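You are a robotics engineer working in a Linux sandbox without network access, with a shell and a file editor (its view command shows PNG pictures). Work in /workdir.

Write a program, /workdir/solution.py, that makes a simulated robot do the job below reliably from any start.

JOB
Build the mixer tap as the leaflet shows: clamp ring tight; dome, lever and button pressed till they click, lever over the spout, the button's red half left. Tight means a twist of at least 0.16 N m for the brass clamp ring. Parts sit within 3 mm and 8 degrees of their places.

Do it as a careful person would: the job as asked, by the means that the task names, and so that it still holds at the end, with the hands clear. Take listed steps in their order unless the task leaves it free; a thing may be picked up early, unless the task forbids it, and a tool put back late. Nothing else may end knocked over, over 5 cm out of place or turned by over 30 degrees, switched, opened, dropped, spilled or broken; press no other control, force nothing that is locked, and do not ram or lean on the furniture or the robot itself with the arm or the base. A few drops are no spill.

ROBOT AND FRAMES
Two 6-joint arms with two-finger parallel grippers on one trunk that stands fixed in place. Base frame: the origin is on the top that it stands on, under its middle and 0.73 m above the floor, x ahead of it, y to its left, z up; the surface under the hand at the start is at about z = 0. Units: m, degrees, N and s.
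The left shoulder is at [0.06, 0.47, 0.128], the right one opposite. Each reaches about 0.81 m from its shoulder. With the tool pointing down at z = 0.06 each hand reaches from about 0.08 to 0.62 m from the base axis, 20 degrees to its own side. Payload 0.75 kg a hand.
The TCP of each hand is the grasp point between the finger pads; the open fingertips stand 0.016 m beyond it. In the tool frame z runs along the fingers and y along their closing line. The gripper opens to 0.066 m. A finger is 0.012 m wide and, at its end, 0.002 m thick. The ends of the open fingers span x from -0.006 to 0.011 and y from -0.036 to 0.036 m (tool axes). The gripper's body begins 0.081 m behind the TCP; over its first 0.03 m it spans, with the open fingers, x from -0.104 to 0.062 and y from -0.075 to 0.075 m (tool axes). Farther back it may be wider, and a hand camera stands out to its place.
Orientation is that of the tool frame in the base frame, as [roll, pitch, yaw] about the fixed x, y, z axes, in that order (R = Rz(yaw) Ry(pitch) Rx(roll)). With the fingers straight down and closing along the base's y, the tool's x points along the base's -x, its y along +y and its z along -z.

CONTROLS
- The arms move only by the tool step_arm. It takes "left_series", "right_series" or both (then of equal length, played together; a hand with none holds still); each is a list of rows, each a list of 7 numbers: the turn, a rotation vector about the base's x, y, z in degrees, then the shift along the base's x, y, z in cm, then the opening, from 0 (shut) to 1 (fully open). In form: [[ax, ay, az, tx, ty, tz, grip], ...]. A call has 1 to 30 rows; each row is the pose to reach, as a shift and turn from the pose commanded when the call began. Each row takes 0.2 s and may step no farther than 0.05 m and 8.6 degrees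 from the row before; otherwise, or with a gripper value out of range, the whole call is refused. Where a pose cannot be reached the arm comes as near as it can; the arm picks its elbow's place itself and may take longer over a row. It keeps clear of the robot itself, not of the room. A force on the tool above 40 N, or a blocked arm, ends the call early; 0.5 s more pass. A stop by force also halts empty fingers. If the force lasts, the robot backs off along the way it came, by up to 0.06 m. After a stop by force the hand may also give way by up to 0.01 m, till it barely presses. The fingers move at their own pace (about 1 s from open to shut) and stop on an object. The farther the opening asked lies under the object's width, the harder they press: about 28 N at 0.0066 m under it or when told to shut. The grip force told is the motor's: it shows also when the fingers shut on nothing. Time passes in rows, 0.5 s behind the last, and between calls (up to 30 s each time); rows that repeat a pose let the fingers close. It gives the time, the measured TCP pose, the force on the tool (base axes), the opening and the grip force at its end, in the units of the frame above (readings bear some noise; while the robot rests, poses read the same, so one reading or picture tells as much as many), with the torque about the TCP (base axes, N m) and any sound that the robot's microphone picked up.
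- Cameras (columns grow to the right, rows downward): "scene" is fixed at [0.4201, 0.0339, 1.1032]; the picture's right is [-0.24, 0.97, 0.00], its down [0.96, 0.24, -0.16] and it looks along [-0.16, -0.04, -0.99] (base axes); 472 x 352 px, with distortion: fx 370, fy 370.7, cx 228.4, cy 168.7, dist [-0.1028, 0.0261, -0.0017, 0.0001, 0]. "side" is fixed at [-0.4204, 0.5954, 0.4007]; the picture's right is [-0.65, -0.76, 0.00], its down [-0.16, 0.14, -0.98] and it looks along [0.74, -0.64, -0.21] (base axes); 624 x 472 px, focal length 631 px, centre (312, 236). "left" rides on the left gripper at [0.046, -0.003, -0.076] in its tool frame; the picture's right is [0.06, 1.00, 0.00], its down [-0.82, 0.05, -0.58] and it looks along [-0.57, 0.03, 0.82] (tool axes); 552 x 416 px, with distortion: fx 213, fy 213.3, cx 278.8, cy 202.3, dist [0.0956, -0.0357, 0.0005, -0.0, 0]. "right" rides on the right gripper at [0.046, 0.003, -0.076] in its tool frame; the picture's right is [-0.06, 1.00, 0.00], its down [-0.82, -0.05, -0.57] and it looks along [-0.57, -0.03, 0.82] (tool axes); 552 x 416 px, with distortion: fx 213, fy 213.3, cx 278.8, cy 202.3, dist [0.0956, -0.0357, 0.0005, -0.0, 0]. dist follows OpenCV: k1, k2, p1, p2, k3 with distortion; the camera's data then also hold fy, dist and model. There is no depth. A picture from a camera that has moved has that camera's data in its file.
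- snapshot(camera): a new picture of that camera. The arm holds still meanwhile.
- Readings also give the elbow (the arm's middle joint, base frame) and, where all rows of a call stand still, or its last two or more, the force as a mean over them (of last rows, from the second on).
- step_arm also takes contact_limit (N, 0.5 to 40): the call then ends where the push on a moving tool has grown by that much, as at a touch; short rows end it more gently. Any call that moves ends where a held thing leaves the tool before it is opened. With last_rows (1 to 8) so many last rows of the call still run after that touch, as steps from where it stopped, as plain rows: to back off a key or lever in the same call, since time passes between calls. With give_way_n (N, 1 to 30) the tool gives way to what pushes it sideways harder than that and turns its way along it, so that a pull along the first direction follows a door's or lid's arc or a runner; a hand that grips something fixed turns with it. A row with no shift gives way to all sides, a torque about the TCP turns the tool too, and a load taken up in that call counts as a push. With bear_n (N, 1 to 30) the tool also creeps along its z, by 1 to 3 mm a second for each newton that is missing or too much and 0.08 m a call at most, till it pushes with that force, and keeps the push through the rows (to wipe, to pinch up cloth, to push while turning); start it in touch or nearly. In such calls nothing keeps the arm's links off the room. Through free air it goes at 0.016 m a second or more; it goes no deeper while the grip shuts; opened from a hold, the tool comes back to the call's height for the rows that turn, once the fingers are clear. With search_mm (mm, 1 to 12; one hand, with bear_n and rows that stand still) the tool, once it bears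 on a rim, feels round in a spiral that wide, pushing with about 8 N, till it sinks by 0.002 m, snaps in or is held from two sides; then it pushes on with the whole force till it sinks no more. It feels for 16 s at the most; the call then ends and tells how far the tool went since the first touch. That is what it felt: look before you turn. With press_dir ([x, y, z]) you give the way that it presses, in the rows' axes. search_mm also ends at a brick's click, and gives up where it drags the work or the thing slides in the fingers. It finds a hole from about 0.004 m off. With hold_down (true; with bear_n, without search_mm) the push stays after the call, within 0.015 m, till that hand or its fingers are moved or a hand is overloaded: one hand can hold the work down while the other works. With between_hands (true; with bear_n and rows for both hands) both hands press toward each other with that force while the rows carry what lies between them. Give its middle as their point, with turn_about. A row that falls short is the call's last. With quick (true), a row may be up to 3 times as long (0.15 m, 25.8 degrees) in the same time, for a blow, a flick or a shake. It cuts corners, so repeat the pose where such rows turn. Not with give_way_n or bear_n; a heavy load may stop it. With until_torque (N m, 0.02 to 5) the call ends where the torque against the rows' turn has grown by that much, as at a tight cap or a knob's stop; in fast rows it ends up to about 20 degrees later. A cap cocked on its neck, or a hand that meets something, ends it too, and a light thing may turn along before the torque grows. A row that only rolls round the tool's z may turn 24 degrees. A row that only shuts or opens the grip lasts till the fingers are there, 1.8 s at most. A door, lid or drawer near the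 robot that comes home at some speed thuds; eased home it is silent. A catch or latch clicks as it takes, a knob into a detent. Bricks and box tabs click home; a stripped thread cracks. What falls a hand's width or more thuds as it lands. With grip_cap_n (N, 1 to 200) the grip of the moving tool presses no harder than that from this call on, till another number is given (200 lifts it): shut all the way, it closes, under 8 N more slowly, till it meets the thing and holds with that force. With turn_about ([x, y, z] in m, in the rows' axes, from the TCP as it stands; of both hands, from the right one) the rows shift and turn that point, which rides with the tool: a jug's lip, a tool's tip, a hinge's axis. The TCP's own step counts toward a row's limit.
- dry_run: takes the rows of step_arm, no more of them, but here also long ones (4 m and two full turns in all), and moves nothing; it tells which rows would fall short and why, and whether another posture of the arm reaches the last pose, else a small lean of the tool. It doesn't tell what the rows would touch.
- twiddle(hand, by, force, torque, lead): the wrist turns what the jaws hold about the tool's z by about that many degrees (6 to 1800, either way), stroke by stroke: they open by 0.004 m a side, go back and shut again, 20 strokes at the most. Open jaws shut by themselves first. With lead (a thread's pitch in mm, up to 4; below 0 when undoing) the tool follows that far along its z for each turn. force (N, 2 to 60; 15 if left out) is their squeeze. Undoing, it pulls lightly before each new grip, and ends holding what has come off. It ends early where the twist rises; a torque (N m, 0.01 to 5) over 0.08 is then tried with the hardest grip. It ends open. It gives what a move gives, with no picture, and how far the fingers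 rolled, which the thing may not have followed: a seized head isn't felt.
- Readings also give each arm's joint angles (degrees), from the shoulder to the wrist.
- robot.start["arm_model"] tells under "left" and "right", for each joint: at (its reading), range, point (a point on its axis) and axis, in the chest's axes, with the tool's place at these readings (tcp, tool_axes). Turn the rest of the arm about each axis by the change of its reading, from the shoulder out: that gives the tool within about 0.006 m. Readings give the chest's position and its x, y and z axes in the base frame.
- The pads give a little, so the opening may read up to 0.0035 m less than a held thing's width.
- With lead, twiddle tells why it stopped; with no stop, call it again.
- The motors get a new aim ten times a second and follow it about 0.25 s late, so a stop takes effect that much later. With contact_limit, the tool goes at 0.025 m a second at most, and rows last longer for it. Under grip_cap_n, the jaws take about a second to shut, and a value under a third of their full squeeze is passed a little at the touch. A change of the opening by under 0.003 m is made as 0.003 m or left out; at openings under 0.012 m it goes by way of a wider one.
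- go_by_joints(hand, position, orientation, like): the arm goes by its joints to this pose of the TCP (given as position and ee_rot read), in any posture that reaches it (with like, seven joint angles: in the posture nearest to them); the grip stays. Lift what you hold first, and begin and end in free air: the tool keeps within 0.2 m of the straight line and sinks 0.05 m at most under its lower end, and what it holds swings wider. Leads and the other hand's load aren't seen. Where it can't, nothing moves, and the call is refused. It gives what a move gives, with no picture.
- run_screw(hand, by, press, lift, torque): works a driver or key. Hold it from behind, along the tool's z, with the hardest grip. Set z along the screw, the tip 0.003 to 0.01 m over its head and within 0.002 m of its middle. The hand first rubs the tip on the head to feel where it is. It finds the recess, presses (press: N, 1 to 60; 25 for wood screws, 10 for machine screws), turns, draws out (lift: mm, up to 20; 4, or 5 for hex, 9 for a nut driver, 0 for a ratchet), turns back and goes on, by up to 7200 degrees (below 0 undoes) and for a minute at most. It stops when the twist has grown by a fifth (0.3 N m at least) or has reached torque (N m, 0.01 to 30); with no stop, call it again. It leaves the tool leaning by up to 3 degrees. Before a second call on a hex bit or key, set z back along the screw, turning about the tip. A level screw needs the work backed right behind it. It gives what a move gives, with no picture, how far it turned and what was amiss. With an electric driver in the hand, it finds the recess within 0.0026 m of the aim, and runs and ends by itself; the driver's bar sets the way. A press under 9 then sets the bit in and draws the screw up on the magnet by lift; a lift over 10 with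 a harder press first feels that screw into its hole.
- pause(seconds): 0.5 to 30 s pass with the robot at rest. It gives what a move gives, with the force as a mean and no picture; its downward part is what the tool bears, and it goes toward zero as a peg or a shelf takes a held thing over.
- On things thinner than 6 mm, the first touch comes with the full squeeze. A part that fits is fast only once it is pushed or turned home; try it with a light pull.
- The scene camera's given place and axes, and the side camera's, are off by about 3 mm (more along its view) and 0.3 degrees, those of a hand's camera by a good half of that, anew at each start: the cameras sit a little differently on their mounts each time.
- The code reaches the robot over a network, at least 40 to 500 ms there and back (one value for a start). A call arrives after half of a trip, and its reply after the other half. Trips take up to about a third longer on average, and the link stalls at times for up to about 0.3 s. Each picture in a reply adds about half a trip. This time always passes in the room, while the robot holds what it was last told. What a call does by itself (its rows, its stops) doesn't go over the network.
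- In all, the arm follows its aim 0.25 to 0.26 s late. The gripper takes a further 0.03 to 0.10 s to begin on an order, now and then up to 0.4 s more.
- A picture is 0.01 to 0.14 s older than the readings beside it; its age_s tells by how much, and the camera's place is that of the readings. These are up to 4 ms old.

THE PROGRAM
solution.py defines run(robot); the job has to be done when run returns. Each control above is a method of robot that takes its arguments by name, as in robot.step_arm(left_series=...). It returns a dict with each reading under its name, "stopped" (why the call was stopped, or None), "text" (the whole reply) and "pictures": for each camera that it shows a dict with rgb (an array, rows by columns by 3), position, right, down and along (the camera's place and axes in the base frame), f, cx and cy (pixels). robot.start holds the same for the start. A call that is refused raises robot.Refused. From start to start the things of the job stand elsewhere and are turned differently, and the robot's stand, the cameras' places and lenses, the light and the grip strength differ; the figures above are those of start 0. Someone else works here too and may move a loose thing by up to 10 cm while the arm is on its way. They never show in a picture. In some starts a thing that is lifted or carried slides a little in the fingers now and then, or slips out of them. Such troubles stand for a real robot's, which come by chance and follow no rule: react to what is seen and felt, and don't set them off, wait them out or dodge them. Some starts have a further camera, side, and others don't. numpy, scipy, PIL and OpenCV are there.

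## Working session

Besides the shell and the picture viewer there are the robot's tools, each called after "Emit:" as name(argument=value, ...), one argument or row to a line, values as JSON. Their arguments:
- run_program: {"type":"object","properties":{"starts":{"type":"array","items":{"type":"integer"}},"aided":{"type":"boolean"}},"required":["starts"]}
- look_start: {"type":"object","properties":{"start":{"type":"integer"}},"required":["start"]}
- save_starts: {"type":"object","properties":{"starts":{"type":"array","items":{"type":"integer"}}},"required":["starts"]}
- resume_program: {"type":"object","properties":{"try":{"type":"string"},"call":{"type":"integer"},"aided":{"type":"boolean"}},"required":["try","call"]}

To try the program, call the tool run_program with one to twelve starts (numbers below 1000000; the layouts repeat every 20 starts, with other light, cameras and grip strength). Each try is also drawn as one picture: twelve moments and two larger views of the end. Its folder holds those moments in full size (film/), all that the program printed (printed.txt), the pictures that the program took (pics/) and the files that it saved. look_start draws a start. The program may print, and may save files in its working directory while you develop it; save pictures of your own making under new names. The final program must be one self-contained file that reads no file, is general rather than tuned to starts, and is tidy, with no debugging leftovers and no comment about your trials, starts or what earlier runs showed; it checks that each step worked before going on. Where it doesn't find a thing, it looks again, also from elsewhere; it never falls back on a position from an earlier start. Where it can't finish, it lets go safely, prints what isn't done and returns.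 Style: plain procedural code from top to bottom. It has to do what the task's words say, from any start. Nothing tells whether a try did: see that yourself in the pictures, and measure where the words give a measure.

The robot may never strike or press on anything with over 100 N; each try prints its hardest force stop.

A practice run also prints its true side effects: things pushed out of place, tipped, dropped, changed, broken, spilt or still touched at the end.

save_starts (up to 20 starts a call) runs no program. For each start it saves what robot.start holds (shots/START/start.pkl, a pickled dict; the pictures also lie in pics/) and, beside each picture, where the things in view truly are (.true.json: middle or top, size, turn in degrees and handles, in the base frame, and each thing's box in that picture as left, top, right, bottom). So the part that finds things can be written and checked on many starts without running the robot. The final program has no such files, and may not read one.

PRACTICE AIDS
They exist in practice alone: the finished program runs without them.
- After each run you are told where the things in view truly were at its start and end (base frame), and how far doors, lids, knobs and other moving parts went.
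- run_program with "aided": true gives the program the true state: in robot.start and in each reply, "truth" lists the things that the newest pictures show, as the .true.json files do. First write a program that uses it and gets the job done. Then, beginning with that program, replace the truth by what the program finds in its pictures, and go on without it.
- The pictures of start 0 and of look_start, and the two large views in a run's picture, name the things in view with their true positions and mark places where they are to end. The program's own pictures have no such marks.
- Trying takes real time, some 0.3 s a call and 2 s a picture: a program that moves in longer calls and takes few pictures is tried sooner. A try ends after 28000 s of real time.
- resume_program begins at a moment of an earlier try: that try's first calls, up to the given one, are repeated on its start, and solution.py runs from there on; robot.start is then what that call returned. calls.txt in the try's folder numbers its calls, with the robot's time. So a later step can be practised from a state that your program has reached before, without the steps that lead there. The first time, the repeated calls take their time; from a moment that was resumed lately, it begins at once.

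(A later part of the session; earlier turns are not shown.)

```bash
cd /workdir && cat dev/e_find.py; cat dev/z_dbg.py
```

```text
# ---------------------------------------------------------------- finding things

TABLE_X, TABLE_Y = (-0.35, 0.3), (-0.52, 0.53)   # where things are looked for, in the tap's frame
MARGIN = 0.007   # of bare table or wood that is expected round a part
TAP_OUTLINE = [((-26, 26, 18, 112), (26, 26, 18, 112)), ((-122, 17, 62, 85), (0, 17, 62, 85)),
               ((0, 7, 18, 60), (57, 7, 18, 60))]   # body, spout and the rod's tube, as slabs
UPRIGHT = ((0.0, 0.0),)
ROD_IN_STAND, STAND_TOP = 0.004, 0.034   # the heights of the rod's foot and of its stand


def tints(view):
    """How much lighter, warmer and greener each pixel is than the table round it, as logarithms."""
    logs = np.log(cv2.GaussianBlur(view["rgb"], (0, 0), 0.6) + 8)
    values = logs @ np.array([[1 / 3, 1, -0.5], [1 / 3, 0, 1], [1 / 3, -1, -0.5]], np.float32)
    coarse = cv2.resize(values, None, fx=0.25, fy=0.25, interpolation=cv2.INTER_AREA)
    lit = coarse[..., 0] > np.log(50)
    table = np.median(coarse[lit & (coarse[..., 1] < np.percentile(coarse[lit, 1], 15))], axis=0)
    weights = np.all(np.abs(coarse - table) < [0.7, 0.14, 0.05], axis=2).astype(np.float32)
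    local = (cv2.GaussianBlur(coarse * weights[..., None], (0, 0), 5) + 1e-3 * table) \
        / (cv2.GaussianBlur(weights, (0, 0), 5)[..., None] + 1e-3)
    return values - cv2.resize(local, values.shape[1::-1])


def ramp(values, none, full):
    return np.clip((values - none) / (full - none), 0, 1)


def colours_in(view):
    """For each colour, how far each pixel has it; for PLAIN, how far it has any of the others."""
    if "colours" not in view:
        light, warm, green = np.moveaxis(tints(view), 2, 0)
        dull = ramp(ndimage.maximum_filter(warm, 3), 0.55, 0.42) * ramp(np.abs(green), 0.09, 0.05)
        glare = ramp(light, 0.35, 0.5) * ramp(ndimage.maximum_filter(green, 41 if "tool" in view else 7), 0.09, 0.14)
        colours = {RED: ramp(green, -0.08, -0.28) * ramp(warm, 0.1, 0.35), BLUE: ramp(warm + green, -0.06, -0.25),
                   BRASS: np.maximum(ramp(green, 0.08, 0.16), glare),
                   DARK: ramp(np.minimum(warm, 0.25) - light, 0.25, 0.55) * ramp(warm, 0.7, 0.5),
                   GREY: np.maximum(ramp(warm, 0.06, 0.16) * ramp(light, -0.25, -0.05), ramp(light, 0.25, 0.45)) * dull}
        colours[PLAIN] = np.max(list(colours.values()), axis=0)
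        colours[SHINY] = np.maximum(colours[GREY], colours[DARK])
        colours[PAINTED] = np.maximum(colours[RED], colours[BLUE])
        colours["wood"] = ramp(warm, 0.4, 0.6) * ramp(np.abs(green - 0.06), 0.08, 0.04)
        colours["table"] = ramp(np.abs(warm), 0.16, 0.06) * ramp(np.abs(light), 0.6, 0.3)
        colours["seen"] = np.ones_like(light)
        if "tool" in view:
            free = ~behind_fingers(view, np.indices(light.shape[::-1]).T)
            colours = {name: shown * free for name, shown in colours.items()}
        view["colours"] = colours
    return view["colours"]


def cleared(room, view, others=()):
    """The view with the tap, and these other parts, blanked out."""
    outlines = [apply(room["tap"] @ spin(-90 * DEG), slab_corners(slab) * MM) for slab in TAP_OUTLINE]
    outlines += [apply(pose, PARTS[name]["model"]["corners"]) for name, pose in room["places"].items()
                 if name in others or name in room["done"]]
    covered = np.zeros(view["rgb"].shape[:2], np.uint8)
    for points in outlines:
        pixels = project(view, points)
        if (pixels[:, 0] > -999).any():
            cv2.fillConvexPoly(covered, cv2.convexHull(np.int32(np.rint(pixels[pixels[:, 0] > -999]))), 1)
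    free = ndimage.maximum_filter(covered, 3) == 0
    return dict(view, colours={name: shown * free for name, shown in colours_in(view).items()})


def share_of(view, colour, points):
    """How much of a colour the view shows at a two-dimensional array of points."""
    return np.nan_to_num(sample(colours_in(view)[colour], project(view, points))).mean()


def ground_grid(frame, half, cell):
    steps = np.arange(-round(half / cell), round(half / cell) + 1) * cell
    return apply(frame, np.stack(np.meshgrid(steps, steps, [0.0]), -1)[:, :, 0])


def stencil(model, pose, eye, centre, cell):
    """The part's colours as eye sees them against a level grid round centre, with a PLAIN margin."""
    faces = apply(pose, model["faces"])
    ways = faces.mean(1) - eye
    normals = np.cross(faces[:, 2] - faces[:, 0], faces[:, 3] - faces[:, 1])
    facing = (normals * ways).sum(1)
    mirrors_ceiling = ways[:, 2] * (normals ** 2).sum(1) > 2 * facing * normals[:, 2]
    colours = np.where((model["colours"] == ANY) & mirrors_ceiling, GREY, model["colours"])
    if model is BUTTON and tilt(pose) > FALLEN:
        colours[np.isin(colours, (RED, BLUE))] = PAINTED
    cast = (eye - centre + (faces - eye) * (centre[2] - eye[2]) / (faces[..., 2:] - eye[2]))[..., :2] / cell
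    half = int(np.abs(cast).max() + MARGIN / cell) + 1
    image = np.zeros((2 * half + 1, 2 * half + 1), np.uint8)
    cast = np.rint((cast + half) * 16).astype(np.int32)
    for k in np.argsort(-np.linalg.norm(ways, axis=1)):
        if facing[k] < 0:
            cv2.fillConvexPoly(image, cast[k], int(colours[k]), shift=4)
    image[ndimage.binary_fill_holes(image) & (image == PLAIN)] = model["hole"]
    beside = cv2.distanceTransform(np.uint8(image == PLAIN), cv2.DIST_L2, 3)
    image[(beside > MARGIN / cell) | (beside > 0) & (beside < 1.5)] = ANY
    return image


def likeness(view, model, pose, reach=0.0, margin=True):
    """How well the picture shows the part's colours (1 at best), with bare ground round it if margin,
    at each place of a grid round the pose; and those places."""
    eye, middle = view["pose"][:3, 3], apply(pose, model["middle"])
    cell = min(np.linalg.norm(eye - middle) / view["focal"][0], 1.5 * MM)
    image = stencil(model, pose, eye, middle, cell)
    steps = round(reach / cell)
    pixels = project(view, ground_grid(shift(*middle), (steps + len(image) // 2) * cell, cell))

    def overlap(colour, area):
        shown = np.nan_to_num(sample(colours_in(view)[colour], pixels))
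        return cv2.matchTemplate(shown, np.float32(area), cv2.TM_CCORR).ravel()

    body = (image != PLAIN) & (image != ANY)
    scores = sum(overlap(colour, image == colour) for colour in np.unique(image[body]))
    scores = scores / np.maximum(overlap("seen", body), 0.6 * body.sum() + 1)
    if margin:
        scores -= overlap(PLAIN, image == PLAIN) / (image == PLAIN).sum()
    return scores, ground_grid(shift(*pose[:3, 3]), steps * cell, cell).reshape(-1, 3)


def shifted_to_match(view, name, pose, reach, margin=True):
    """The best likeness of the part within reach of this pose, and the pose shifted there."""
    scores, places = likeness(view, PARTS[name]["model"], pose, reach, margin)
    return scores.max(), shift(*(places[scores.argmax()] - pose[:3, 3])) @ pose


def find_patch(view, evidence, height, inner, outer):
    """The frame in which the evidence is highest in an inner rectangle and lowest in the rest of an
    outer one (each as two corners), on a level at that height; and the contrast between them."""
    cell, best = 0.004, (-np.inf, None)
    half = np.abs(outer).max()
    spots = ground_grid(np.eye(4), half, cell)[..., :2]
    inside, around = (np.all((spots > low) & (spots < high), axis=2) for low, high in (inner, outer))
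    around &= ~inside
    weights = np.float32(inside / inside.sum() - around / around.sum())
    for yaw in np.arange(-30, 31, 1.5) * DEG:
        frame = shift(0.35, 0, height) @ spin(yaw)
        shown = np.nan_to_num(sample(evidence, project(view, ground_grid(frame, 0.32 + half, cell))))
        scores = cv2.matchTemplate(shown, weights, cv2.TM_CCORR).ravel()
        if scores.max() > best[0]:
            best = scores.max(), shift(*ground_grid(frame, 0.32, cell).reshape(-1, 3)[scores.argmax()]) @ spin(yaw)
    return at_height(best[1], 0), best[0]


def find_tap(view):
    """The tap's frame by its board; None if the view does not show it."""
    low, high = np.array([BOARD_X, BOARD_Y]).T
    tap, contrast = find_patch(view, colours_in(view)["wood"] - colours_in(view)["table"], BOARD_TOP,
                               (low, high), (low - 0.023, high + 0.023))
    if contrast < 0.6:
        return None
    guess = inverse(tap) @ view["pose"]
    spread = leeway((4, 4, 3), (0.1, 0.1, 2))
    spread[:3, 5] = np.cross([0, 0, spread[5, 5]], guess[:3, 3])
    pose, _, _, count = fit_board(view, guess, spread @ spread.T)
    trace("tap", contrast, count)
    tap = view["pose"] @ inverse(pose)
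    return shift(*tap[:2, 3]) @ spin(heading(tap)) if count >= 35 else None


def find_leaflet(view):
    """The leaflet, which leans back from its foot, as obstacles; none if the view does not show it."""
    foot, contrast = find_patch(view, colours_in(view)[GREY] - colours_in(view)["table"], 0.0,
                                ((0, -0.21), (0.02, 0.21)), ((-0.02, -0.26), (0.02, 0.26)))
    trace("leaflet", contrast, foot[:2, 3] / MM, heading(foot) / DEG)
    return [block(foot, 0.1 + back, 0, 0.1, 0.215, 0, 1.43 * back + 0.02)
            for back in np.arange(0, 0.19, 0.015)] if contrast > 0.9 else []


def ground_at(room, points):
    x, y, _ = apply(inverse(room["tap"]), points).T
    return BOARD_TOP * ((x > BOARD_X[0]) & (x < BOARD_X[1]) & (y > BOARD_Y[0]) & (y < BOARD_Y[1]))


def on_even_ground(room, name, pose):
    corners = apply(pose, PARTS[name]["model"]["corners"])
    corners = corners[corners[:, 2] < corners[:, 2].min() + BOARD_TOP]
    clear = not room["stands"] or gaps(np.array(room["stands"]), np.c_[corners[:, :2], 0 * corners[:, :2]]).min() > 0
    return (clear or name == "waste rod") and len(set(ground_at(room, corners))) == 1 and lowest(name, pose) < 2 * BOARD_TOP


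def rest_poses(name, rests=UPRIGHT):
    """The part resting on the ground in these ways and in every direction, its middle over the origin."""
    model, poses = PARTS[name]["model"], []
    for angle, roll in rests:
        for yaw in ALL_ROUND if name == "lever" or angle < np.pi and (angle or name == "button") else [0.0]:
            pose = spin(yaw) @ turn([0, angle, 0]) @ spin(roll) @ shift(*-model["middle"])
            poses.append(raised(pose, ROD_IN_STAND * (name == "waste rod" and angle == 0) - lowest(name, pose)))
    return poses


def lowest(name, pose):
    return apply(pose, PARTS[name]["model"]["corners"])[:, 2].min()


def highest(name, pose):
    return apply(pose, PARTS[name]["model"]["corners"])[:, 2].max()


def middle_of(name, pose):
    return apply(pose, PARTS[name]["model"]["middle"])


def best_match(room, view, name, poses, point, reach):
    """The likeness and the pose of what looks most like the part near a point."""
    best = (-1.0, None)
    for level in set(ground_at(room, ground_grid(shift(*point), reach, reach).reshape(-1, 3))):
        for pose in poses:
            start = shift(*point[:2], level) @ pose
            scores, places = likeness(view, PARTS[name]["model"], start, reach)
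            scores[ground_at(room, places - pose[:3, 3]) != level] = -1
            place = shift(*(places[scores.argmax()] - start[:3, 3])) @ start
            if scores.max() > best[0] and gaps(np.array(room["fixtures"]), np.r_[middle_of(name, place), 0][None]).min() > 0:
                best = scores.max(), place
    return best


def best_matches(room, view, name, rest, point):
    """The few best matches near a point for one way of resting, each in another direction."""
    least = 0.5 if name == "button" and rest[0] > 60 * DEG else PARTS[name]["sure"]
    matches = [best_match(room, view, name, [pose], point, 0.045) for pose in rest_poses(name, [rest])]
    best = []
    for score, pose in sorted(matches, key=lambda match: -match[0]):
        if score > least and all(np.linalg.norm(difference(pose, other)[3:]) > 40 * DEG for _, other in best):
            best.append((score, pose))
    return best[:5 if rest[0] else 1]


def sightings(room, view, name, rests=UPRIGHT):
    """What may be the part, resting in one of these ways, anywhere in the view: the likeliest first."""
    found, poses, eye = [], rest_poses(name, rests), view["pose"]
    for x in np.arange(*TABLE_X, 0.08):
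        for y in np.arange(*TABLE_Y, 0.08):
            spot = room["tap"] @ shift(x, y)
            shown, table = (share_of(view, key, ground_grid(spot, 0.06, 0.003)) for key in (PLAIN, "table"))
            if shown > 0.002 and apart(spot, eye) < 1.3 * eye[2, 3] and (table > 0.1 or ground_at(room, spot[:3, 3])):
                found.append(best_match(room, view, name, poses, spot[:3, 3], 0.041))
    return sorted((one for one in found if one[0] > 0.12), key=lambda one: -one[0])


def find_stands(room, view):
    """The small wooden stands beside the board, as low obstacles."""
    spots = ground_grid(shift(0.25, 0, 0.005), 0.5, 0.002)
    pixels = project(view, spots)
    wood, table = (np.nan_to_num(sample(colours_in(view)[key], pixels)) for key in ("wood", "table"))
    labels, count = ndimage.label(ndimage.binary_closing(wood > 0.5, iterations=2))
    stands = []
    for label in range(1, count + 1):
        area = ndimage.binary_fill_holes(labels == label) if 150 < (labels == label).sum() < 900 else None
        if area is not None and wood[area].mean() > 0.8 \
                and table[ndimage.binary_dilation(area, iterations=7) & ~area].mean() > 0.15:
            (x, y), (long, wide), angle = cv2.minAreaRect(spots[area][:, :2].astype(np.float32))
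            stands.append([x, y, angle * DEG, long / 2, wide / 2, 0, 0.012])
    return stands


def red_side(view, pose):
    """The button's pose, turned so that its red half lies where the view shows it."""
    angles = np.arange(0, 360, 6) * DEG
    points = np.array([np.c_[radius * np.cos(angles), radius * np.sin(angles), 0 * angles + 14] for radius in (3, 4, 5, 6)])
    pixels = project(view, apply(pose, points * MM))
    redness = np.nan_to_num(sample(colours_in(view)[RED] - colours_in(view)[BLUE], pixels)).sum(0)
    return pose @ spin(np.arctan2(-redness @ np.sin(angles), -redness @ np.cos(angles)))


def lug_signs(view, pose, yaws):
    """For each of these turns of the cartridge, how clearly the view shows its blue lug (or not)."""
    lug = np.array([[x, y, z] for x in (-2, 0, 2) for y, z in ((19, 20), (20.5, 19), (20.5, 16), (20.5, 13))]) * MM
    signs = []
    for yaw in yaws:
        turned = pose @ spin(yaw - heading(pose))
        shown = ~hidden_by(CARTRIDGE, apply(inverse(turned), view["pose"][:3, 3]), lug)
        blue = np.nan_to_num(sample(colours_in(view)[BLUE], project(view, apply(turned, lug[None]))))[0]
        signs.append(((blue - 0.3) * shown).mean())
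    return np.array(signs)


# ---- development only
import pickle, copy
np.set_printoptions(suppress=True, precision=1, linewidth=200)
LOG = []
TRACE = open('trace.txt', 'w')
VIEWS = []
ROOMS = {}
TRUTH = {}
FIRST = {}
STATE = dict(calls=0, tag='')
def trace(*a):
    if a[0] == 'room': STATE['room'] = a[1]; return
    if a[0] == 'STEP': STATE['tag'] = a[1]; ROOMS[a[1]] = (STATE['calls'], copy.deepcopy({k: ([{p: q for p, q in x.items() if p != 'robot'} for x in v] if k == 'arms' else v) for k, v in STATE['room'].items() if k != 'robot'}))
    print('[%d]' % STATE['calls'], *[float('%.3g' % x if abs(x) > .2 else '%.4f' % x) if isinstance(x, (float, np.floating)) else x for x in a], file=TRACE, flush=True)
class Spy:
    def __init__(s, robot):
        s.r = robot; s.start = robot.start; s.Refused = robot.Refused
        for t in robot.start.get('truth') or []: TRUTH[t['name']] = t
    def __getattr__(s, n):
        def f(**k):
            r = getattr(s.r, n)(**k)
            STATE['calls'] += 1
            if STATE['calls'] > 1100: raise SystemExit('too many calls')
            for t in r.get('truth') or []: TRUTH[t['name']] = t; FIRST.setdefault(t['name'], t)
            STATE['truth'] = r.get('truth')
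            LOG.append((STATE['calls'], n, k, {a: b for a, b in r.items() if a != 'pictures'}))
            extra = [l for l in r['text'].split('\n') if not l.startswith(('time_s', 'left_', 'right_', 'chest', 'left joints', 'right joints', 'taken', 'stops so far', 'head pan'))]
            if extra or r['stopped']: trace('   >>', n, r['stopped'] if not extra else '', ' | '.join(extra)[:400])
            if n == 'snapshot' and k['camera'] in ('scene', 'side'):
                VIEWS.append(dict(view=as_view(r['pictures'][k['camera']]), cam=k['camera'], call=STATE['calls'], truth=r.get('truth'), tag=STATE['tag']))
            return r
        return f
_look = look
def look(arm):
    v = _look(arm)
    VIEWS.append(dict(view=dict(v, rgb=v['rgb'].astype(np.uint8)), cam=arm['name'], call=STATE['calls'], truth=STATE['truth'], tag=STATE['tag'], arm=copy.deepcopy({k: x for k, x in arm.items() if k not in ('robot', 'other', 'room')})))
    return v
def dump():
    for v in VIEWS:
        v['view'] = {k: (x.astype(np.uint8) if k == 'rgb' else x) for k, x in v['view'].items() if k in ('rgb', 'pose', 'focal', 'centre', 'dist', 'read', 'joints', 'width', 'tool')}
    pickle.dump(dict(log=LOG, views=[], rooms=ROOMS), open('log.pkl', 'wb'))
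    for k in range(0, len(VIEWS), 40): pickle.dump(VIEWS[k:k + 40], open('views%04d.pkl' % k, 'wb'))
def run(robot):
    try: main(Spy(robot))
    finally: dump()
N = {'foot seal': 'rubber foot seal', 'cartridge': 'tap cartridge', 'clamp ring': 'brass clamp ring', 'dome': 'chrome dome', 'limiter ring': 'red limiter ring', 'lever': 'tap lever', 'button': 'hot and cold button', 'waste rod': 'pop-up waste rod'}
def tpose(n, t=None):
    t = t or TRUTH[N[n]]
    return shift(*t['centre'][:2], (t['foot_top_z'][0] + t['foot_top_z'][1] - PARTS[n]['model']['corners'][:, 2].max()) / 2) @ spin(t['yaw'] * DEG) @ shift(0, .031 * (n == 'lever') - .0015 * (n == 'cartridge'), 0)
def vs(n, pose):
    t = [t for t in STATE.get('truth') or [] if t['name'] == N[n]]
    if not t or N['waste rod'] not in FIRST: return ''
    rod = FIRST[N['waste rod']]['centre']; tap = shift(rod[0] - .08, rod[1] + .2)
    W = STATE['room']['tap'] @ inverse(tap); t = t[0]
    if t['tilt'] > 30: return 'ERR %s | true tilt %d' % ((apply(pose, PARTS[n]['model']['middle'] + [0, -.031 * (n == 'lever'), 0]) - apply(W, t['centre'])) / MM, t['tilt'])
    T = W @ tpose(n, t); h = shift(*PARTS[n]['model']['middle'])
    return 'ERR %s yaw %.0f | true %s tilt %d' % ((pose @ h - T @ h)[:3, 3] / MM, 0 if PARTS[n]['yaw'] is None else wrapped(heading(pose) - heading(T)) / DEG, (tpose(n, t)[:3, 3] - tap[:3, 3]) / MM, t['tilt'])
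def revive(robot, run, call):
    """the room as it was at a snapshot call (or STEP) of an earlier run"""
    L = pickle.load(open('/workdir/runs/%s/log.pkl' % run, 'rb'))
    import glob
    for p in sorted(glob.glob('/workdir/runs/%s/views*.pkl' % run)): L['views'] += pickle.load(open(p, 'rb'))
    name, (c0, room) = max(((n, x) for n, x in L['rooms'].items() if x[0] <= call), key=lambda x: x[1][0])
    for V in L['views']:
        for t in V['truth'] or []: FIRST.setdefault(t['name'], t)
        if c0 < V['call'] <= call and 'arm' in V:
            room['arms'][V['cam'] == 'right'] = V['arm']; room['arms'][V['cam'] != 'right']['parked'] = True
    for arm in room['arms']:
        arm.update(robot=robot, tap=room['tap']); take_readings(arm, dict(robot.start, heard=''))
    room.setdefault('times', Counter())
    for arm in room['arms']: arm['limits'][4, 0] = 18 * DEG
    STATE.update(room=room, calls=0, tag=name)
    return room
```

```bash
cd /workdir && sed -n 1,360p dev/g_steps.py
```

```text
# ---------------------------------------------------------------- the parts and how they are handled

def part(model, sure, pad, width, squeeze, over, gate, inside, release, seat, yaw=None, x=0.0, press=None):
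    """How a part is handled, from millimetres and newtons.

    sure: the likeness from which it counts as seen. pad, width, squeeze: the height on it, the width and
    the force of the grip. Heights of its foot on the tap: over what is there already, at the gate where it
    has to be lined up, where it is surely inside, where it is let go, and in its seat. yaw, x: its turn
    (None if it is round) and its place. press: the opening and the height at which fingertips push it home."""
    return dict(model=model, sure=sure, pad=pad * MM, width=width * MM, squeeze=squeeze, over=over * MM,
                gate=gate * MM, inside=inside * MM, release=release * MM, seat=seat * MM, yaw=yaw, x=x * MM,
                press=press and np.array(press) * MM)


PARTS = {
    "foot seal": part(SEAL, 0.62, 7, 34, 6, 112, 112, 113, 108, 82),
    "cartridge": part(CARTRIDGE, 0.6, 52, 9, 60, 119, 119, 106, 90, 90, yaw=-90 * DEG, press=(2, 62)),
    "clamp ring": part(RING, 0.37, 9, 48, 60, 152, 119, 115.5, 111, 106),
    "dome": part(DOME, 0.5, 11, 54, 60, 152, 127, 123.5, 101, 100, press=(33, 35)),
    "limiter ring": part(LIMITER, 0.42, 6.5, 23.5, 20, 152, 152, 148.5, 139, 134),
    "lever": part(LEVER, 0.52, 9, 44, 60, 152, 146, 142.5, 136, 135, yaw=-90 * DEG, press=(9, 30)),
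    "button": part(BUTTON, 0.3, 12, 18, 60, 165, 165, 163.5, 161, 159, yaw=-90 * DEG, press=(4, 14)),
    "waste rod": part(ROD, 0.65, 84, 14, 60, 62, 60, 56.5, 46, 18, x=50),
}
CLICKING = ("dome", "lever", "button")
# The parts that go on another part: which, and at what height on it.
GUIDES = {"clamp ring": ("cartridge", 0.043), "button": ("lever", 0.03)}
PAD = np.array([0.003, 0, 0.012])   # where the fingers touch, in the tool's frame
ALL_ROUND = np.arange(0, 360, 15) * DEG
LEANS = np.array([0, 10, -10, 18, -18, 25, -25, 31, 37, 43, 50]) * DEG
FALLEN, UPTURNED = 35 * DEG, 115 * DEG
OPENINGS = np.array([0.02, 0.008])   # how much wider than a part the fingers open, in the open and in a corner
RELEASE = 0.011   # and to let it go


def grips_at(height, yaws, leans):
    return [hand_down([0, 0, height], yaw) @ turn([0, -lean, 0]) @ shift(*-PAD) for lean in leans for yaw in yaws]


def grips_for(name, height, width, leans):
    """The grips at which no other piece of the part, such as a lever's arm, is in the fingers' way."""
    grips = []
    for grip in grips_at(height, ALL_ROUND, leans):
        x, y, z = apply(inverse(grip), PARTS[name]["model"]["edges"][:, :3]).T
        back = FINGERTIP + 2 * MM - z
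        if not np.any((np.abs(y) > width / 2 + 0.5 * MM) & (back > 0) & (np.abs(x - PAD[0]) < 7 * MM + 0.45 * back)):
            grips.append(grip)
    return grips


def seat_of(room, name, height="seat"):
    spec = PARTS[name]
    return room["tap"] @ shift(spec["x"], 0, spec[height]) @ spin(spec["yaw"] or 0.0)


def turning_of(name):
    """How far, in degrees, a fit may turn the part about its axis."""
    return 5 if name in ("lever", "cartridge") else 0.1


# ---------------------------------------------------------------- looking

def look_at(room, point, distance=0.12, leans=(0, 18, 35)):
    """A view of a point, if it can be from another side than before, and the arm that has taken it."""
    used = [yaw for spot, yaw in room["looks"] if np.linalg.norm(spot - point) < 0.03]
    for unlike in np.array([70, 40, 20, -1]) * DEG:
        yaws = [yaw for yaw in ALL_ROUND if all(abs(wrapped(yaw - old)) > unlike for old in used)]
        poses = [hand_down([0, 0, 0], yaw) @ turn([0, -lean * DEG, 0]) @ shift(0.3 * distance - 0.02, 0, -distance)
                 for lean in leans for yaw in yaws]
        least, arm, pose, _ = easiest(room, None, 0.066, poses, None, [(shift(*point), 0)])
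        if least < (4 if unlike > 0 else np.inf):
            room["looks"].append((point, heading(pose)))
            arm["grip"] = 1.0
            travel(room, arm, shift(*point) @ pose)
            return look(arm), arm
    raise Setback("no hand can get a look at it")


def look_at_tap(arm):
    """A view near the tap, and what has to be added to the hand's pose to match it."""
    view = look(arm)
    sight_board(arm, view)
    return view, view["tool"] @ inverse(true_pose(arm))


def look_from_above(room):
    """The scene camera's view with both hands out of the way."""
    for arm in room["arms"]:
        if not arm["parked"]:
            park(room, arm)
    view = as_view(room["robot"].snapshot(camera="scene")["pictures"]["scene"])
    view["pose"] = room["scene offset"] @ view["pose"]
    return view


def calibrate(room, arm):
    """Has the arm look at its fingers, and at the tap's board from several sides."""
    sight_fingers(arm, look(arm))
    seen = 0
    for x, y, z, yaw in ((-0.02, 0.05, 0.24, 90), (-0.04, 0.04, 0.17, 45), (0, 0.03, 0.17, 135),
                         (0, 0, 0.2, 180), (-0.02, 0.1, 0.16, 90), (0, 0, 0.17, 20)):
        pose = within_reach(arm, room["tap"] @ hand_down([x, y * arm["side"], z], -yaw * arm["side"] * DEG))
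        if np.isfinite(strain(arm, obstacles(room), hand_balls(0.066), pose, 0)):
            travel(room, arm, pose)
            seen += sight_board(arm, look(arm))
    trace("calibrated", seen, arm["fix"][14:16] / MM, arm["fix"][16] / DEG)
    if seen < 3:
        raise Setback("the tap's board is not seen")


def survey(room):
    """Finds the tap, calibrates both arms on it, and notes what stands on the table."""
    scene = look_from_above(room)
    views = [scene] + [as_view(room["robot"].start["pictures"][arm["name"]]) for arm in room["arms"]]
    taps = [find_tap(view) for view in views]
    if all(tap is None for tap in taps):
        raise Setback("the tap is not seen")
    room["tap"][:] = next(tap for tap in taps if tap is not None)
    fixed = robot_blocks(room["arms"])
    room["fixtures"] = fixed + tap_blocks(room["tap"]) + find_leaflet(scene)
    left, right = room["arms"]
    calibrate(room, right)
    room["tap"][:] = inverse(footing(right, right["fix"])) @ room["tap"]
    right["fix"][14:] = 0
    if taps[0] is not None:
        room["scene offset"] = room["tap"] @ inverse(taps[0])
    scene["pose"] = room["scene offset"] @ scene["pose"]
    room["fixtures"] = fixed + tap_blocks(room["tap"]) + find_leaflet(scene)
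    calibrate(room, left)
    room["stands"] = find_stands(room, cleared(room, scene))
    for name in ("clamp ring", "limiter ring", "dome", "lever", "cartridge", "foot seal", "button"):
        for score, pose in sightings(room, cleared(room, scene, room["places"]), name)[:1]:
            trace("survey", name, score, vs(name, pose))
            if score > PARTS[name]["sure"]:
                room["places"][name] = pose
    locate(room, "waste rod")


def refine(room, view, name, pose):
    """The pose of a part that rests near this pose, perhaps leaning on something; and the edges' share."""
    model = PARTS[name]["model"]
    turning = 5 if FALLEN < tilt(pose) < np.pi - FALLEN else turning_of(name)
    pose = red_side(view, pose) if name == "button" else pose
    others = [] if on_even_ground(room, name, pose) else [raised(pose, 0.002)]
    pose, share = best_fit(view, model, pose, leeway((2, 2, 0.3), (0.3, 0.3, turning)), others,
                           leeway((3, 3, 4), (12, 12, turning)), model["middle"][2])
    return red_side(view, pose) if name == "button" else pose, share


def sight_part(room, view, name, pose):
    """The part's pose in a close view, where it was seen at this pose a moment ago."""
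    score, shifted = shifted_to_match(cleared(room, view), name, pose, 0.012)
    loose, shown = lowest(name, pose) < 2 * BOARD_TOP, score > 0.7 * PARTS[name]["sure"]
    guesses = [pose, shifted] if loose and shown else [pose]
    pose, share = max((refine(room, view, name, guess) for guess in guesses), key=lambda found: found[1])
    trace("sight", score, share, vs(name, pose))
    if loose and not shown and share < 0.5:
        raise Setback("it has moved")
    return pose


def fallen_rests(room, name):
    """How else than upright the part may rest, once it has been seen somewhere or sought in vain."""
    return list(PARTS[name]["model"]["rests"]) if room["times"][name, "seen"] + room["times"][name, "lost"] else []


def weigh_up(room, view, name, matches):
    """The matches whose edges the view shows, too: the merit and the refined pose of each, the best first."""
    found = []
    for score, pose in matches:
        pose, share = refine(room, view, name, pose)
        if share > (0.38 if tilt(pose) > FALLEN else 0.25):
            found.append((score + share, pose))
    found.sort(key=lambda one: -one[0])
    trace("inspect", name, *["%d: %.2f" % (round(tilt(p) / DEG), m) for m, p in found[:5]], vs(name, found[0][1]) if found else "")
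    return found[:6]


def inspect(room, name, point):
    """The part's pose if a close look finds it near the point; where it may have fallen, a second look
    from another side decides how it rests. Notes what stands round it, too."""
    view = look_at(room, point)[0]
    for other in list(PARTS)[:-1]:
        if other != name and other not in room["done"]:
            score, pose = best_match(room, cleared(room, view), other, rest_poses(other), point, 0.09)
            if score > PARTS[other]["sure"] + 0.15:
                room["places"][other] = pose
    view, likelier = cleared(room, view, room["places"]), 0.05 if room["times"][name, "taken"] else 0.2
    matches = [(score + likelier, pose) for score, pose in best_matches(room, view, name, *UPRIGHT, point)
               if name != "waste rod" or in_stand(room, view, pose)]
    matches += [match for rest in fallen_rests(room, name) for match in best_matches(room, view, name, rest, point)]
    found = weigh_up(room, view, name, matches)
    if any(tilt(pose) > FALLEN and merit > found[0][0] - 0.4 for merit, pose in found):
        view = cleared(room, look_at(room, middle_of(name, found[0][1]), 0.08)[0], room["places"])
        matches = [(merit, *shifted_to_match(view, name, pose, 0.016)) for merit, pose in found]
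        found = weigh_up(room, view, name, [(merit + score, pose) for merit, score, pose in matches])
    return found[0][1] if found else None


def in_stand(room, view, pose):
    wood = share_of(view, "wood", ground_grid(at_height(pose, STAND_TOP), 0.01, 0.002))
    return wood > 0.4 and not ground_at(room, pose[:3, 3])


def leads(room, name, last):
    """Points where the part may be: where it was last, then what the scene camera and the hands see."""
    if name == "waste rod":
        yield from (np.array([*stand[:2], 0.06]) for stand in list(room["stands"]))
    if last is not None:
        yield last
    spots = [apply(room["tap"], [x, y, 0]) for x in (-0.29, -0.09, 0.11) for y in (-0.36, -0.14, 0.14, 0.36)]
    spots.sort(key=lambda spot: np.linalg.norm(spot - (0 if last is None else last)))
    for spot in [None] + spots:
        try:
            view = look_from_above(room) if spot is None else look_at(room, spot, 0.21)[0]
        except Setback:
            continue
        view = cleared(room, view, room["places"])
        if name == "waste rod":
            yield from (np.array([*stand[:2], 0.06]) for stand in find_stands(room, view))
        for rests in ([] if name == "waste rod" else UPRIGHT, fallen_rests(room, name)):
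            for score, pose in sightings(room, view, name, rests)[:3]:
                trace("lead", score, pose[:3, 3] / MM)
                if score > PARTS[name]["sure"] * (0.5 if spot is None else 0.85):
                    yield middle_of(name, pose)


def locate(room, name):
    """Finds the part on the table, passing over what has been taken for it again and again in vain."""
    last, tried = room["places"].pop(name, None), []
    room["times"][name, "seen"] += last is not None
    for point in leads(room, name, None if last is None else middle_of(name, last)):
        if sum(np.linalg.norm(point[:2] - other) < 0.02 for other in tried) > 1:
            continue
        tried.append(point[:2])
        try:
            pose = inspect(room, name, point)
        except Setback:
            continue
        if pose is not None and sum(apart(pose, earlier) < 0.012 for earlier in room["found"][-4:]) < 4:
            room["found"].append(pose)
            room["places"][name] = pose
            if name == "waste rod" and tilt(pose) < FALLEN:
                stand = shift(*pose[:2, 3]) @ spin(heading(room["tap"]))
                room["stands"] = [one for one in room["stands"] if np.linalg.norm(one[:2] - pose[:2, 3]) > 0.03] \
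                    + [block(stand, 0, 0, 0.014, 0.014, 0, STAND_TOP), block(stand, 0, 0, 0.014, 0.024, 0, 0.004)]
            return pose
    room["times"][name, "lost"] += 1
    room["found"] = []
    raise Setback("it is nowhere to be seen")


def find_lug(room, pose):
    """The cartridge's pose with its true turn, for which a hand goes round it till the lug shows; else None."""
    turns = np.arange(0, 360, 3) * DEG
    signs, room["looks"] = 0 * turns, []
    for leans in [(18, 30)] * 4 + [(0, 18)] * 3:
        view = look_at(room, middle_of("cartridge", pose), 0.1, leans)[0]
        pose = room["places"]["cartridge"] = sight_part(room, view, "cartridge", pose)
        signs += ndimage.uniform_filter1d(lug_signs(view, pose, turns), 3, mode="wrap")
        pose = pose @ spin(turns[signs.argmax()] - heading(pose))
        rival = signs[np.abs(wrapped(turns - heading(pose))) > 35 * DEG].max()
        trace("lug", signs.max(), rival, vs("cartridge", pose))
        if signs.max() > max(0.45, rival + 0.35):
            return refine(room, view, "cartridge", pose)[0]
    return None


def perches(room, view, name):
    """Guesses at how the part may sit cocked on the tap."""
    model, gate = PARTS[name]["model"], seat_of(room, name, "gate")
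    for lean in np.array([0, 18, 36]) * DEG:
        for way in ALL_ROUND[::3] if lean else [0]:
            step = [0, 0, -0.5 * np.sin(lean) * model["walls"][0, 0], lean * np.cos(way), lean * np.sin(way), 0]
            pose = nudged(gate @ shift(*model["middle"]), np.array(step)) @ shift(*-model["middle"])
            yield shifted_to_match(view, name, pose, 0.014, margin=False)[1]


def sight_on_tap(room, name):
    """The part's pose if it is on the tap, however badly; else None."""
    spec, seat, turning = PARTS[name], seat_of(room, name), turning_of(name)
    resting = at_height(seat, spec["release"]) if name in ("foot seal", "clamp ring") else seat
    screens = [(BODY, room["tap"])]
    if name == "waste rod":   # from the spout's side the lever hides it
        room["looks"].append((middle_of(name, resting), heading(room["tap"])))
        screens += [(DOME, room["places"]["dome"]), (LEVER, room["places"]["lever"])]
    view, arm = look_at(room, middle_of(name, resting), 0.04 + spec["model"]["middle"][2], (0, -15, 15, -30))
    sight_board(arm, view)
    view["in the way"] = screens
    straight = [at_height(seat, z) for z in np.arange(spec["seat"] + 0.003, spec["gate"] + 0.002, 0.005)]
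    for guesses, enough in ((straight, 0.27), (perches(room, view, name), 0.48)):
        pose, share = best_fit(view, spec["model"], resting, leeway((0.8, 0.8, 2.5), (1, 1, turning)), guesses,
                               leeway((3, 3, 3), (8, 8, 2 * turning)), spec["model"]["middle"][2])
        pose = red_side(view, pose) if name == "button" else pose
        shown = likeness(view, spec["model"], pose, margin=False)[0][0]
        if name == "lever":
            shown -= likeness(view, LIMITER, room["places"]["limiter ring"], margin=False)[0][0]
        trace("on tap", shown, share, difference(pose, seat) / np.repeat([MM, DEG], 3), vs(name, pose))
        if share > enough and shown > enough + 0.1:
            return pose
        if name == "foot seal" and share_of(view, DARK, ground_grid(seat_of(room, name, "gate"), 0.012, 0.001)) > 0.15:
            return seat
    return None


# ---------------------------------------------------------------- handling

def take(room, arm, name, grip, width, opening):
    """Picks the part up from where it was seen last, by a grip of that width."""
    spec, pose = PARTS[name], room["places"][name]
    clear = highest(name, pose) - apply(pose @ grip, [0, 0, FINGERTIP])[2]
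    arm["grip"] = min(1.0, opening / 0.066)
    travel(room, arm, raised(pose @ grip, clear + 0.035))
    for above in (clear + 0.008, min(clear, 0.008)):
        pose = room["places"][name] = sight_part(room, look(arm), name, pose)
        move(arm, raised(pose @ grip, above + 0.003), 0.012)
        settle(arm, raised(pose @ grip, above), near=1.2 * MM, level=5 * MM)
    room["times"][name, "taken"] += 1
    settle(arm, pose @ grip, near=0.9 * MM, tries=5)
    pose = room["places"][name] = sight_part(room, look(arm), name, pose)
    if np.any(np.abs((inverse(true_pose(arm)) @ pose @ grip)[:3, 3]) > [4 * MM, 7 * MM, 4 * MM]):
        raise Setback("the fingers did not get round it")
    held = inverse(true_pose(arm)) @ pose
    held[1, 3] -= apply(held @ grip, PAD)[1]
    if name == "cartridge" and width == spec["width"]:   # the fingers square its stem up
        held = held @ spin(wrapped(np.arctan2(-held[1, 0], held[1, 1]), np.pi / 2))
    set_grip(arm, 0, grip_cap_n=spec["squeeze"])
    arm["held"] = dict(name=name, pose=held, anchor=held, width=width, pad=apply(grip, PAD)[2])
    del room["places"][name]
    check_held(arm)
    rise = 0.045 if lowest(name, pose) < 2 * BOARD_TOP else spec["over"] + 0.012 - pose[2, 3]
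    move(arm, raised(true_pose(arm), rise), 0.015)
    sight_held(arm, look(arm))


def check_held(arm):
    if not 0.75 * arm["held"]["width"] - 1 * MM < arm["width"] < arm["held"]["width"] + 4 * MM:
        raise Setback("it is not in the fingers")


def held_pose(arm):
    return true_pose(arm) @ arm["held"]["pose"]


def sight_held(arm, view):
    """Finds how the part lies in the fingers now."""
    check_held(arm)
    held = arm["held"]
    guess = view["tool"] @ held["anchor"]
    frame = guess @ spin(np.arctan2(-held["anchor"][1, 0], held["anchor"][1, 1]))   # y along the closing line
    turning = 4 if held["name"] == "lever" else 0.1
    pose, share = best_fit(view, PARTS[held["name"]]["model"], guess, leeway((0.7, 0.5, 2), (1, 1.3, turning), frame),
                           [guess, view["tool"] @ held["pose"]], leeway((4, 0.6, 4), (1.5, 8, 2 * turning), frame), held["pad"])
    if held["name"] == "button" and tilt(pose) < FALLEN:
        pose = red_side(view, pose)
    trace("held", share, difference(pose, guess) / np.repeat([MM, DEG], 3), vs(held["name"], pose))
    if share > 0.35:
        held["pose"] = inverse(view["tool"]) @ pose
```

```bash
cd /workdir && sed -n 360,700p dev/g_steps.py
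```

```text
        held["pose"] = inverse(view["tool"]) @ pose
        if np.any(np.abs(difference(pose, guess)) > np.repeat([3 * MM, 3 * DEG], 3)):
            held["anchor"] = held["pose"]


def line_up(room, arm, goal):
    """Brings the held part to the goal, by the look of both. Gives the goal as the arm reckons it."""
    view, offset = look_at_tap(arm)
    sight_held(arm, view)
    name = arm["held"]["name"]
    if name in GUIDES:
        guide, height = GUIDES[name]
        view["in the way"] = [(PARTS[name]["model"], view["tool"] @ arm["held"]["pose"]), (BODY, room["tap"])]
        pose, share = fit_part(view, PARTS[guide]["model"], room["places"][guide], leeway((0.8, 0.8, 0.2), (0.1, 0.1, 1)))
        trace("guide", share, difference(pose, room["places"][guide])[:2] / MM, vs(guide, pose))
        pose = pose if share > 0.4 else room["places"][guide]
        goal = shift(*(apply(pose, [0, 0, height]) - room["tap"][:3, 3])[:2]) @ goal
    goal = inverse(offset) @ goal
    if tilt(held_pose(arm)) > 15 * DEG:
        raise Setback("it has turned in the fingers")
    if tilt(held_pose(arm)) > 2.5 * DEG:
        move(arm, raised(goal, 0.005) @ inverse(arm["held"]["pose"]), 0.008)
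    settle(arm, goal, arm["held"]["pose"], 0.5 * MM, 2 * MM)
    return goal


def put_on(room, arm, goal):
    """Takes the held part to the tap and lowers it into its place, feeling round where it stands on a rim."""
    held = arm["held"]
    name, spec = held["name"], PARTS[held["name"]]
    travel(room, arm, at_height(goal, spec["over"] + 0.02) @ inverse(held["pose"]))
    sight_held(arm, look_at_tap(arm)[0])
    if spec["over"] > spec["gate"] + 0.01:
        settle(arm, at_height(goal, spec["over"] + 0.015), held["pose"], 1.5 * MM, 8 * MM)
    move(arm, at_height(goal, spec["gate"] + 0.012) @ inverse(held["pose"]), 0.008)
    settle(arm, at_height(goal, spec["gate"] + 0.006), held["pose"], 1.5 * MM, 3 * MM)
    for x, y in ((0, 0), (0, 0), (1, 0), (-1, 0), (0, 1), (0, -1), (2, 1), (-2, -1), (-1, 2), (1, -2)):
        aim, clicks = line_up(room, arm, shift(x * MM, y * MM) @ at_height(goal, spec["gate"] + 0.003)), arm["clicks"]
        dip(arm, held_pose(arm)[2, 3] - max(spec["release"], spec["gate"] - 0.0055))
        if name == "cartridge":
            sink(arm, at_height(aim, spec["seat"] - 0.004) @ inverse(held["pose"]), 28)
        sight_held(arm, look(arm))
        trace("dip", held_pose(arm)[2, 3], arm["push"])
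        if held_pose(arm)[2, 3] < spec["inside"]:
            if name != "cartridge" and held_pose(arm)[2, 3] > spec["release"] + 0.004:
                sink(arm, at_height(aim, spec["release"]) @ inverse(held["pose"]), TOUCH)
            else:
                ease_off(arm)
            trace("sunk", held_pose(arm)[2, 3])
            if arm["clicks"] > clicks or held_pose(arm)[2, 3] < spec["release"] + 0.016:
                return let_go(room, arm)
        settle(arm, raised(aim, 0.002), held["pose"], 2 * MM, 2 * MM)
    raise Setback("it does not go in")


def let_go(room, arm):
    """Opens the fingers and lifts them clear of the part."""
    name, width = arm["held"]["name"], arm["held"]["width"]
    pose = room["places"][name] = held_pose(arm)
    arm["held"], room["looks"] = None, []
    set_grip(arm, width + RELEASE)
    move(arm, within_reach(arm, at_height(true_pose(arm), highest(name, pose) + 0.032)), 0.012)


def free_places(room, name, pose, count=14):
    """This pose of the part, set on the table at its clearest spots and turned every way."""
    spots = [np.array([x, y, 0, 0]) for x in np.arange(0.1, 0.5, 0.05) for y in np.arange(-0.36, 0.37, 0.06)]
    blocks = obstacles(room, name)[1:]
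    spots = [spot for spot in spots if gaps(blocks, spot[None]).min() > 0.04]
    spots.sort(key=lambda spot: 0.1 * np.hypot(spot[0] - 0.3, abs(spot[1]) - 0.25) - min(gaps(blocks, spot[None]).min(), 0.1))
    pose = shift(*-middle_of(name, pose)[:2], -lowest(name, pose)) @ pose
    corners = np.c_[PARTS[name]["model"]["corners"], np.zeros(len(PARTS[name]["model"]["corners"]))]
    places = [shift(*spot[:2]) @ spin(yaw) @ pose for spot in spots[:count] for yaw in ALL_ROUND[::2]]
    return [(place, 0.04) for place in places if gaps(blocks, carried(corners, place)).min() > 0.015]


def put_down(room, arm, goal):
    travel(room, arm, raised(goal, 0.025) @ inverse(arm["held"]["pose"]))
    settle(arm, raised(goal, 0.005), arm["held"]["pose"], 0.01, 2 * MM)
    dip(arm, held_pose(arm)[2, 3] - goal[2, 3] + 3 * MM)
    let_go(room, arm)


def lying_poses(name, across):
    """The part on its side, tipped over about a line across it unless it can only lie in its own ways."""
    if name == "lever":
        return [turn([0, angle, 0]) @ spin(roll) for angle, roll in LEVER["rests"] if angle < UPTURNED]
    return [turn(across * angle * DEG) for angle in (90, -90)]


def spare_place(room, arm):
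    """Where the held part can be put down: upright or nearly, else on its side, else as it hangs."""
    name, held = arm["held"]["name"], arm["held"]["pose"]
    standing = [turn(held[1, :3] * angle * DEG) for angle in (0, 15, -15)]
    for rest in standing + lying_poses(name, held[1, :3]) + [held_pose(arm)]:
        places = free_places(room, name, rest)
        goal = easiest(room, None, arm["width"] + RELEASE, [inverse(held)], None, places, [arm])[3]
        if goal is not None:
            return goal
    raise Setback("there is no place to put it down")


def level_grips(name, pose, height, width, leans, slant):
    """Grips of a fallen part in which the hand leans by so many degrees, positive with its camera on
    top, and the fingers close along a line that is level to within slant degrees."""
    return [grip for lean in np.array(leans) * DEG for side in (1, -1)
            for grip in grips_for(name, height, width, [side * tilt(pose) - lean])
            if abs((pose @ grip)[2, 1]) < np.sin(slant * DEG) and (pose @ grip)[2, 2] < 0
            and abs((pose @ grip)[2, 0] - np.sin(lean)) < 0.2]


def choose_way(room, name, height, width, goals):
    """The arm, the grip, the goal and the opening to move the part with; and whether that is one of these
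    goals and not just a spot on the table from which it is handier to go on."""
    pose = room["places"][name]
    if tilt(pose) < FALLEN:
        grips = plain = grips_for(name, height, width, LEANS)
    else:
        leans = (46, 40, 33) if tilt(pose) > 60 * DEG else (33, 20, 10)
        grips = level_grips(name, pose, height, width, leans, 37 if name == "lever" else 12)
        plain = level_grips(name, pose, height, width, (0, 15, -15, 30, -30), 37)
    blocks, balls = obstacles(room, name), hand_balls(0.066)
    ending, arm, grip, _ = easiest(room, name, width + RELEASE, grips, None, goals)
    for opening in width + OPENINGS:
        widths = opening, width + RELEASE
        least, *way = easiest(room, name, widths, grips, (pose, 0.05), goals)
        if arm and least > (10 if tilt(pose) > FALLEN else np.inf if name == "waste rod" else 5):
            places = free_places(room, name, pose if tilt(pose) > FALLEN else np.eye(4), 60)
            onward = np.array([ending + strain(arm, blocks, balls, place @ grip, 0.05) for place, _ in places])
            handy = np.flatnonzero(onward < min(onward.min(initial=np.inf) + 0.8, least - 2.5))
            first, *detour = easiest(room, name, widths, plain, (pose, 0.05), [places[k] for k in handy])
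            if first < least - 2.5:
                return *detour, opening, False
        if least < np.inf:
            return *way, opening, True
    raise Setback("no hand can get at it")


def set_upright(room, name):
    """Takes a fallen part with the hand leaning one way and puts it down leaning the other way. An
    upturned part cannot be turned far enough in one go, and is laid on its side."""
    pose, spec = room["places"][name], PARTS[name]
    height, width = (0.026, 0.035) if name == "cartridge" else (spec["pad"], spec["width"])
    rests = [np.eye(4)]
    if tilt(pose) > UPTURNED:
        height = min(height, 2 * spec["model"]["middle"][2] - 0.0075)
        rests = lying_poses(name, None) if name == "lever" else [pose]
    goals = [place for rest in rests for place in free_places(room, name, rest)]
    arm, grip, goal, opening, direct = choose_way(room, name, height, width, goals)
    take(room, arm, name, grip, width, opening)
    put_down(room, arm, spare_place(room, arm) if direct else goal)


def bring(room, name):
    """Picks the part up and puts it on the tap, or, where that is too awkward, at a handier spot."""
    spec, pose, seat = PARTS[name], room["places"][name], seat_of(room, name, "release")
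    if spec["yaw"] is None and tilt(pose) < FALLEN:
        room["places"][name] = pose @ spin(heading(seat) - heading(pose))
    yaws = ALL_ROUND if spec["yaw"] is None else [0]
    goals = [(seat @ spin(yaw), spec["over"] + 0.02 - spec["release"]) for yaw in yaws]
    arm, grip, goal, opening, direct = choose_way(room, name, spec["pad"], spec["width"], goals)
    take(room, arm, name, grip, spec["width"], opening)
    (put_on if direct else put_down)(room, arm, goal)


def press_home(room, name):
    """Pushes the part down with the fingertips, till it clicks or takes the whole force. Leaning
    fingertips touch with a corner, which has to be over the middle; further tries go to either side."""
    spec, pose = PARTS[name], room["places"][name]
    width, height = spec["press"]
    upright = shift(*apply(pose, [0, 0, height]))
    aside = (0, 2.5 * MM, -2.5 * MM)[room["times"][name, "pressed"] % 3]
    room["times"][name, "pressed"] += 1
    grips = [hand_down([0, 0, 0], yaw) @ turn([0, -lean, 0]) @ shift(-aside - (0.011 if lean else 0.004), 0, -FINGERTIP)
             for lean in LEANS[LEANS >= 0] for yaw in ALL_ROUND]
    arm, grip, _ = plan(room, name, width, grips, (raised(upright, 0.02), 0), [(raised(upright, 0.02), 0)])
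    touch = upright @ grip
    arm["grip"] = width / 0.066
    travel(room, arm, at_height(touch, max(touch[2, 3], spec["over"] + 0.01) + 0.02))
    set_grip(arm, width, grip_cap_n=200)
    move(arm, raised(touch, 0.012), 0.01)
    touch = inverse(look_at_tap(arm)[1]) @ touch
    settle(arm, raised(touch, 0.003), level=2 * MM)
    dip(arm, 0.008)
    sink(arm, raised(touch, spec["seat"] - pose[2, 3] - 0.006), 33)
    trace("pressed", true_pose(arm)[2, 3] - touch[2, 3] + pose[2, 3], arm["clicks"])
    move(arm, raised(touch, 0.022), 0.012)


def screw_down(room):
    """Turns the clamp ring clockwise, stroke by stroke; True once it is tight."""
    axis = room["tap"][:3, 3]
    arm = min(room["arms"], key=lambda one: np.linalg.norm(one["points"][1] - axis))
    start = hand_down(axis + [0, 0, 0.131], bearing(arm, axis) + 120 * DEG) @ shift(-1 * MM)
    arm["grip"] = 1.0
    travel(room, arm, within_reach(arm, raised(start, 0.045)), "cartridge")
    clockwise = -np.sign(forward(arm, arm["joints"])[1][5, 5]) * np.eye(6)[5]
    twist = 0.0
    for _ in range(8):
        move(arm, raised(start, 0.002), 0.012)
        settle(arm, start, near=1 * MM, level=2 * MM)
        set_grip(arm, 0, grip_cap_n=200)
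        if abs(arm["width"] - PARTS["clamp ring"]["width"]) > 5 * MM:
            raise Setback("the fingers did not get round it")
        before = fine_joints(arm)
        if not drive(arm, before + clockwise * 228 * DEG, until_torque=0.2):
            for _ in range(8):
                play_rows(arm, [[0, 0, 0, 0, 0, -k * DEG] for k in (1, 2)])
                twist = max(twist, arm["twist"])
                if twist > 0.36:
                    break
        trace("stroke", (fine_joints(arm) - before) @ clockwise / DEG, twist)
        set_grip(arm, 0.066)
        if twist > 0.26:
            break
    move(arm, within_reach(arm, raised(true_pose(arm), 0.045)), 0.012)
    return twist > 0.26


def recover(room):
    """After a setback: lifts the hand at work, and puts down what it still holds."""
    for arm in room["arms"]:
        if arm["parked"]:
            continue
        ease_off(arm)
        held = arm["held"]
        if held and arm["width"] < 3 * MM:
            room["places"][held["name"]] = raised(held_pose(arm), -lowest(held["name"], held_pose(arm)))
            held = arm["held"] = None
        if not held and arm["grip"] == 0:
            set_grip(arm, arm["width"] + 0.02)
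        pose = true_pose(arm)
        height = 0.2 if apart(pose, room["tap"]) < 0.07 else 0.1
        if held and apart(pose, room["tap"]) < 0.07:
            height = pose[2, 3] + PARTS[held["name"]]["over"] + 0.01 - lowest(held["name"], held_pose(arm))
        if pose[2, 3] < height:
            move(arm, within_reach(arm, at_height(pose, height)), 0.012)
        if held:
            put_down(room, arm, spare_place(room, arm))


# ---------------------------------------------------------------- the job

def is_placed(room, name, pose):
    """Whether the part sits on the tap so that it only has to be pressed or screwed home."""
    spec, seat = PARTS[name], seat_of(room, name)
    slack = min(3.5 + room["times"][name, "taken"], 6.5) if name == "button" else 12   # the others are keyed
    return (apart(pose, seat) < 3.5 * MM and pose[2, 3] < min(spec["inside"], spec["release"] + 0.012) + 1 * MM
            and tilt(pose) < 8 * DEG
            and (spec["yaw"] is None or abs(wrapped(heading(pose) - heading(seat))) < slack * DEG))


def fasten(room, name):
    """Presses or screws the placed part home; True if it is fast."""
    def clicked():
        return sum(arm["clicks"] for arm in room["arms"]) > CLICKING.index(name)
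    if name == "clamp ring":
        return screw_down(room)
    if name == "cartridge" and room["places"][name][2, 3] > PARTS[name]["seat"] + 0.0035:
        press_home(room, name)
        return False
    if name in CLICKING and not clicked():
        press_home(room, name)
        return clicked()
    return True


def advance(room, name, near_tap):
    """Finds where the part is and does the next thing that it needs; True once it is fast."""
    pose = None
    for _ in range(2 * near_tap):
        pose = sight_on_tap(room, name) if pose is None else pose
    if pose is None:
        pose = locate(room, name)
        if name == "cartridge" and tilt(pose) < FALLEN:
            pose = find_lug(room, pose)
    if pose is None or tilt(pose) > FALLEN and name != "waste rod":
        room["places"][name] = room["places"][name] if pose is None else pose
        set_upright(room, name)
        return False
    room["places"][name] = pose
    if is_placed(room, name, pose):
        return fasten(room, name)
    bring(room, name)
    return False


def fit(room, name):
    """One step of the leaflet. It goes on from whatever it finds till the part is fast; False if it never is."""
    near_tap = troubled = False
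    for _ in range(16):
        try:
            if troubled:
                recover(room)
            troubled = False
            if advance(room, name, near_tap and (name not in room["places"]
                                                 or apart(room["places"][name], seat_of(room, name)) < 0.06)):
                room["places"][name] = at_height(room["places"][name], PARTS[name]["seat"])
                return True
        except (Setback, room["robot"].Refused) as setback:
            print(f"{name}: {setback}")
            trace("SETBACK", name, setback)
            troubled = True
        near_tap = True
        if room["times"][name, "lost"] > 1:
            break
    return False


def withdraw(room):
    """Puts down what is still held and takes both hands clear."""
    for _ in range(3):
        try:
            recover(room)
            for arm in room["arms"]:
                park(room, arm)
            return
        except (Setback, room["robot"].Refused) as setback:
            print("Withdrawing:", setback)


def main(robot):
    tap = np.eye(4)
    arms = [new_arm(robot, name, tap) for name in ("left", "right")]
    room = {"robot": robot, "tap": tap, "arms": arms, "fixtures": robot_blocks(arms), "stands": [], "places": {},
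            "done": [], "looks": [], "found": [], "times": Counter(), "scene offset": np.eye(4)}
    trace("room", room)
    try:
        survey(room)
        for name in PARTS:
            trace("STEP", name)
            if not fit(room, name):
                break
            room["done"].append(name)
    except (Setback, robot.Refused) as setback:
        print("Stopped:", setback)
    withdraw(room)
    missing = [name for name in PARTS if name not in room["done"]]
    print("Not done: " + ", ".join(missing) if missing else "The tap is built.")
```

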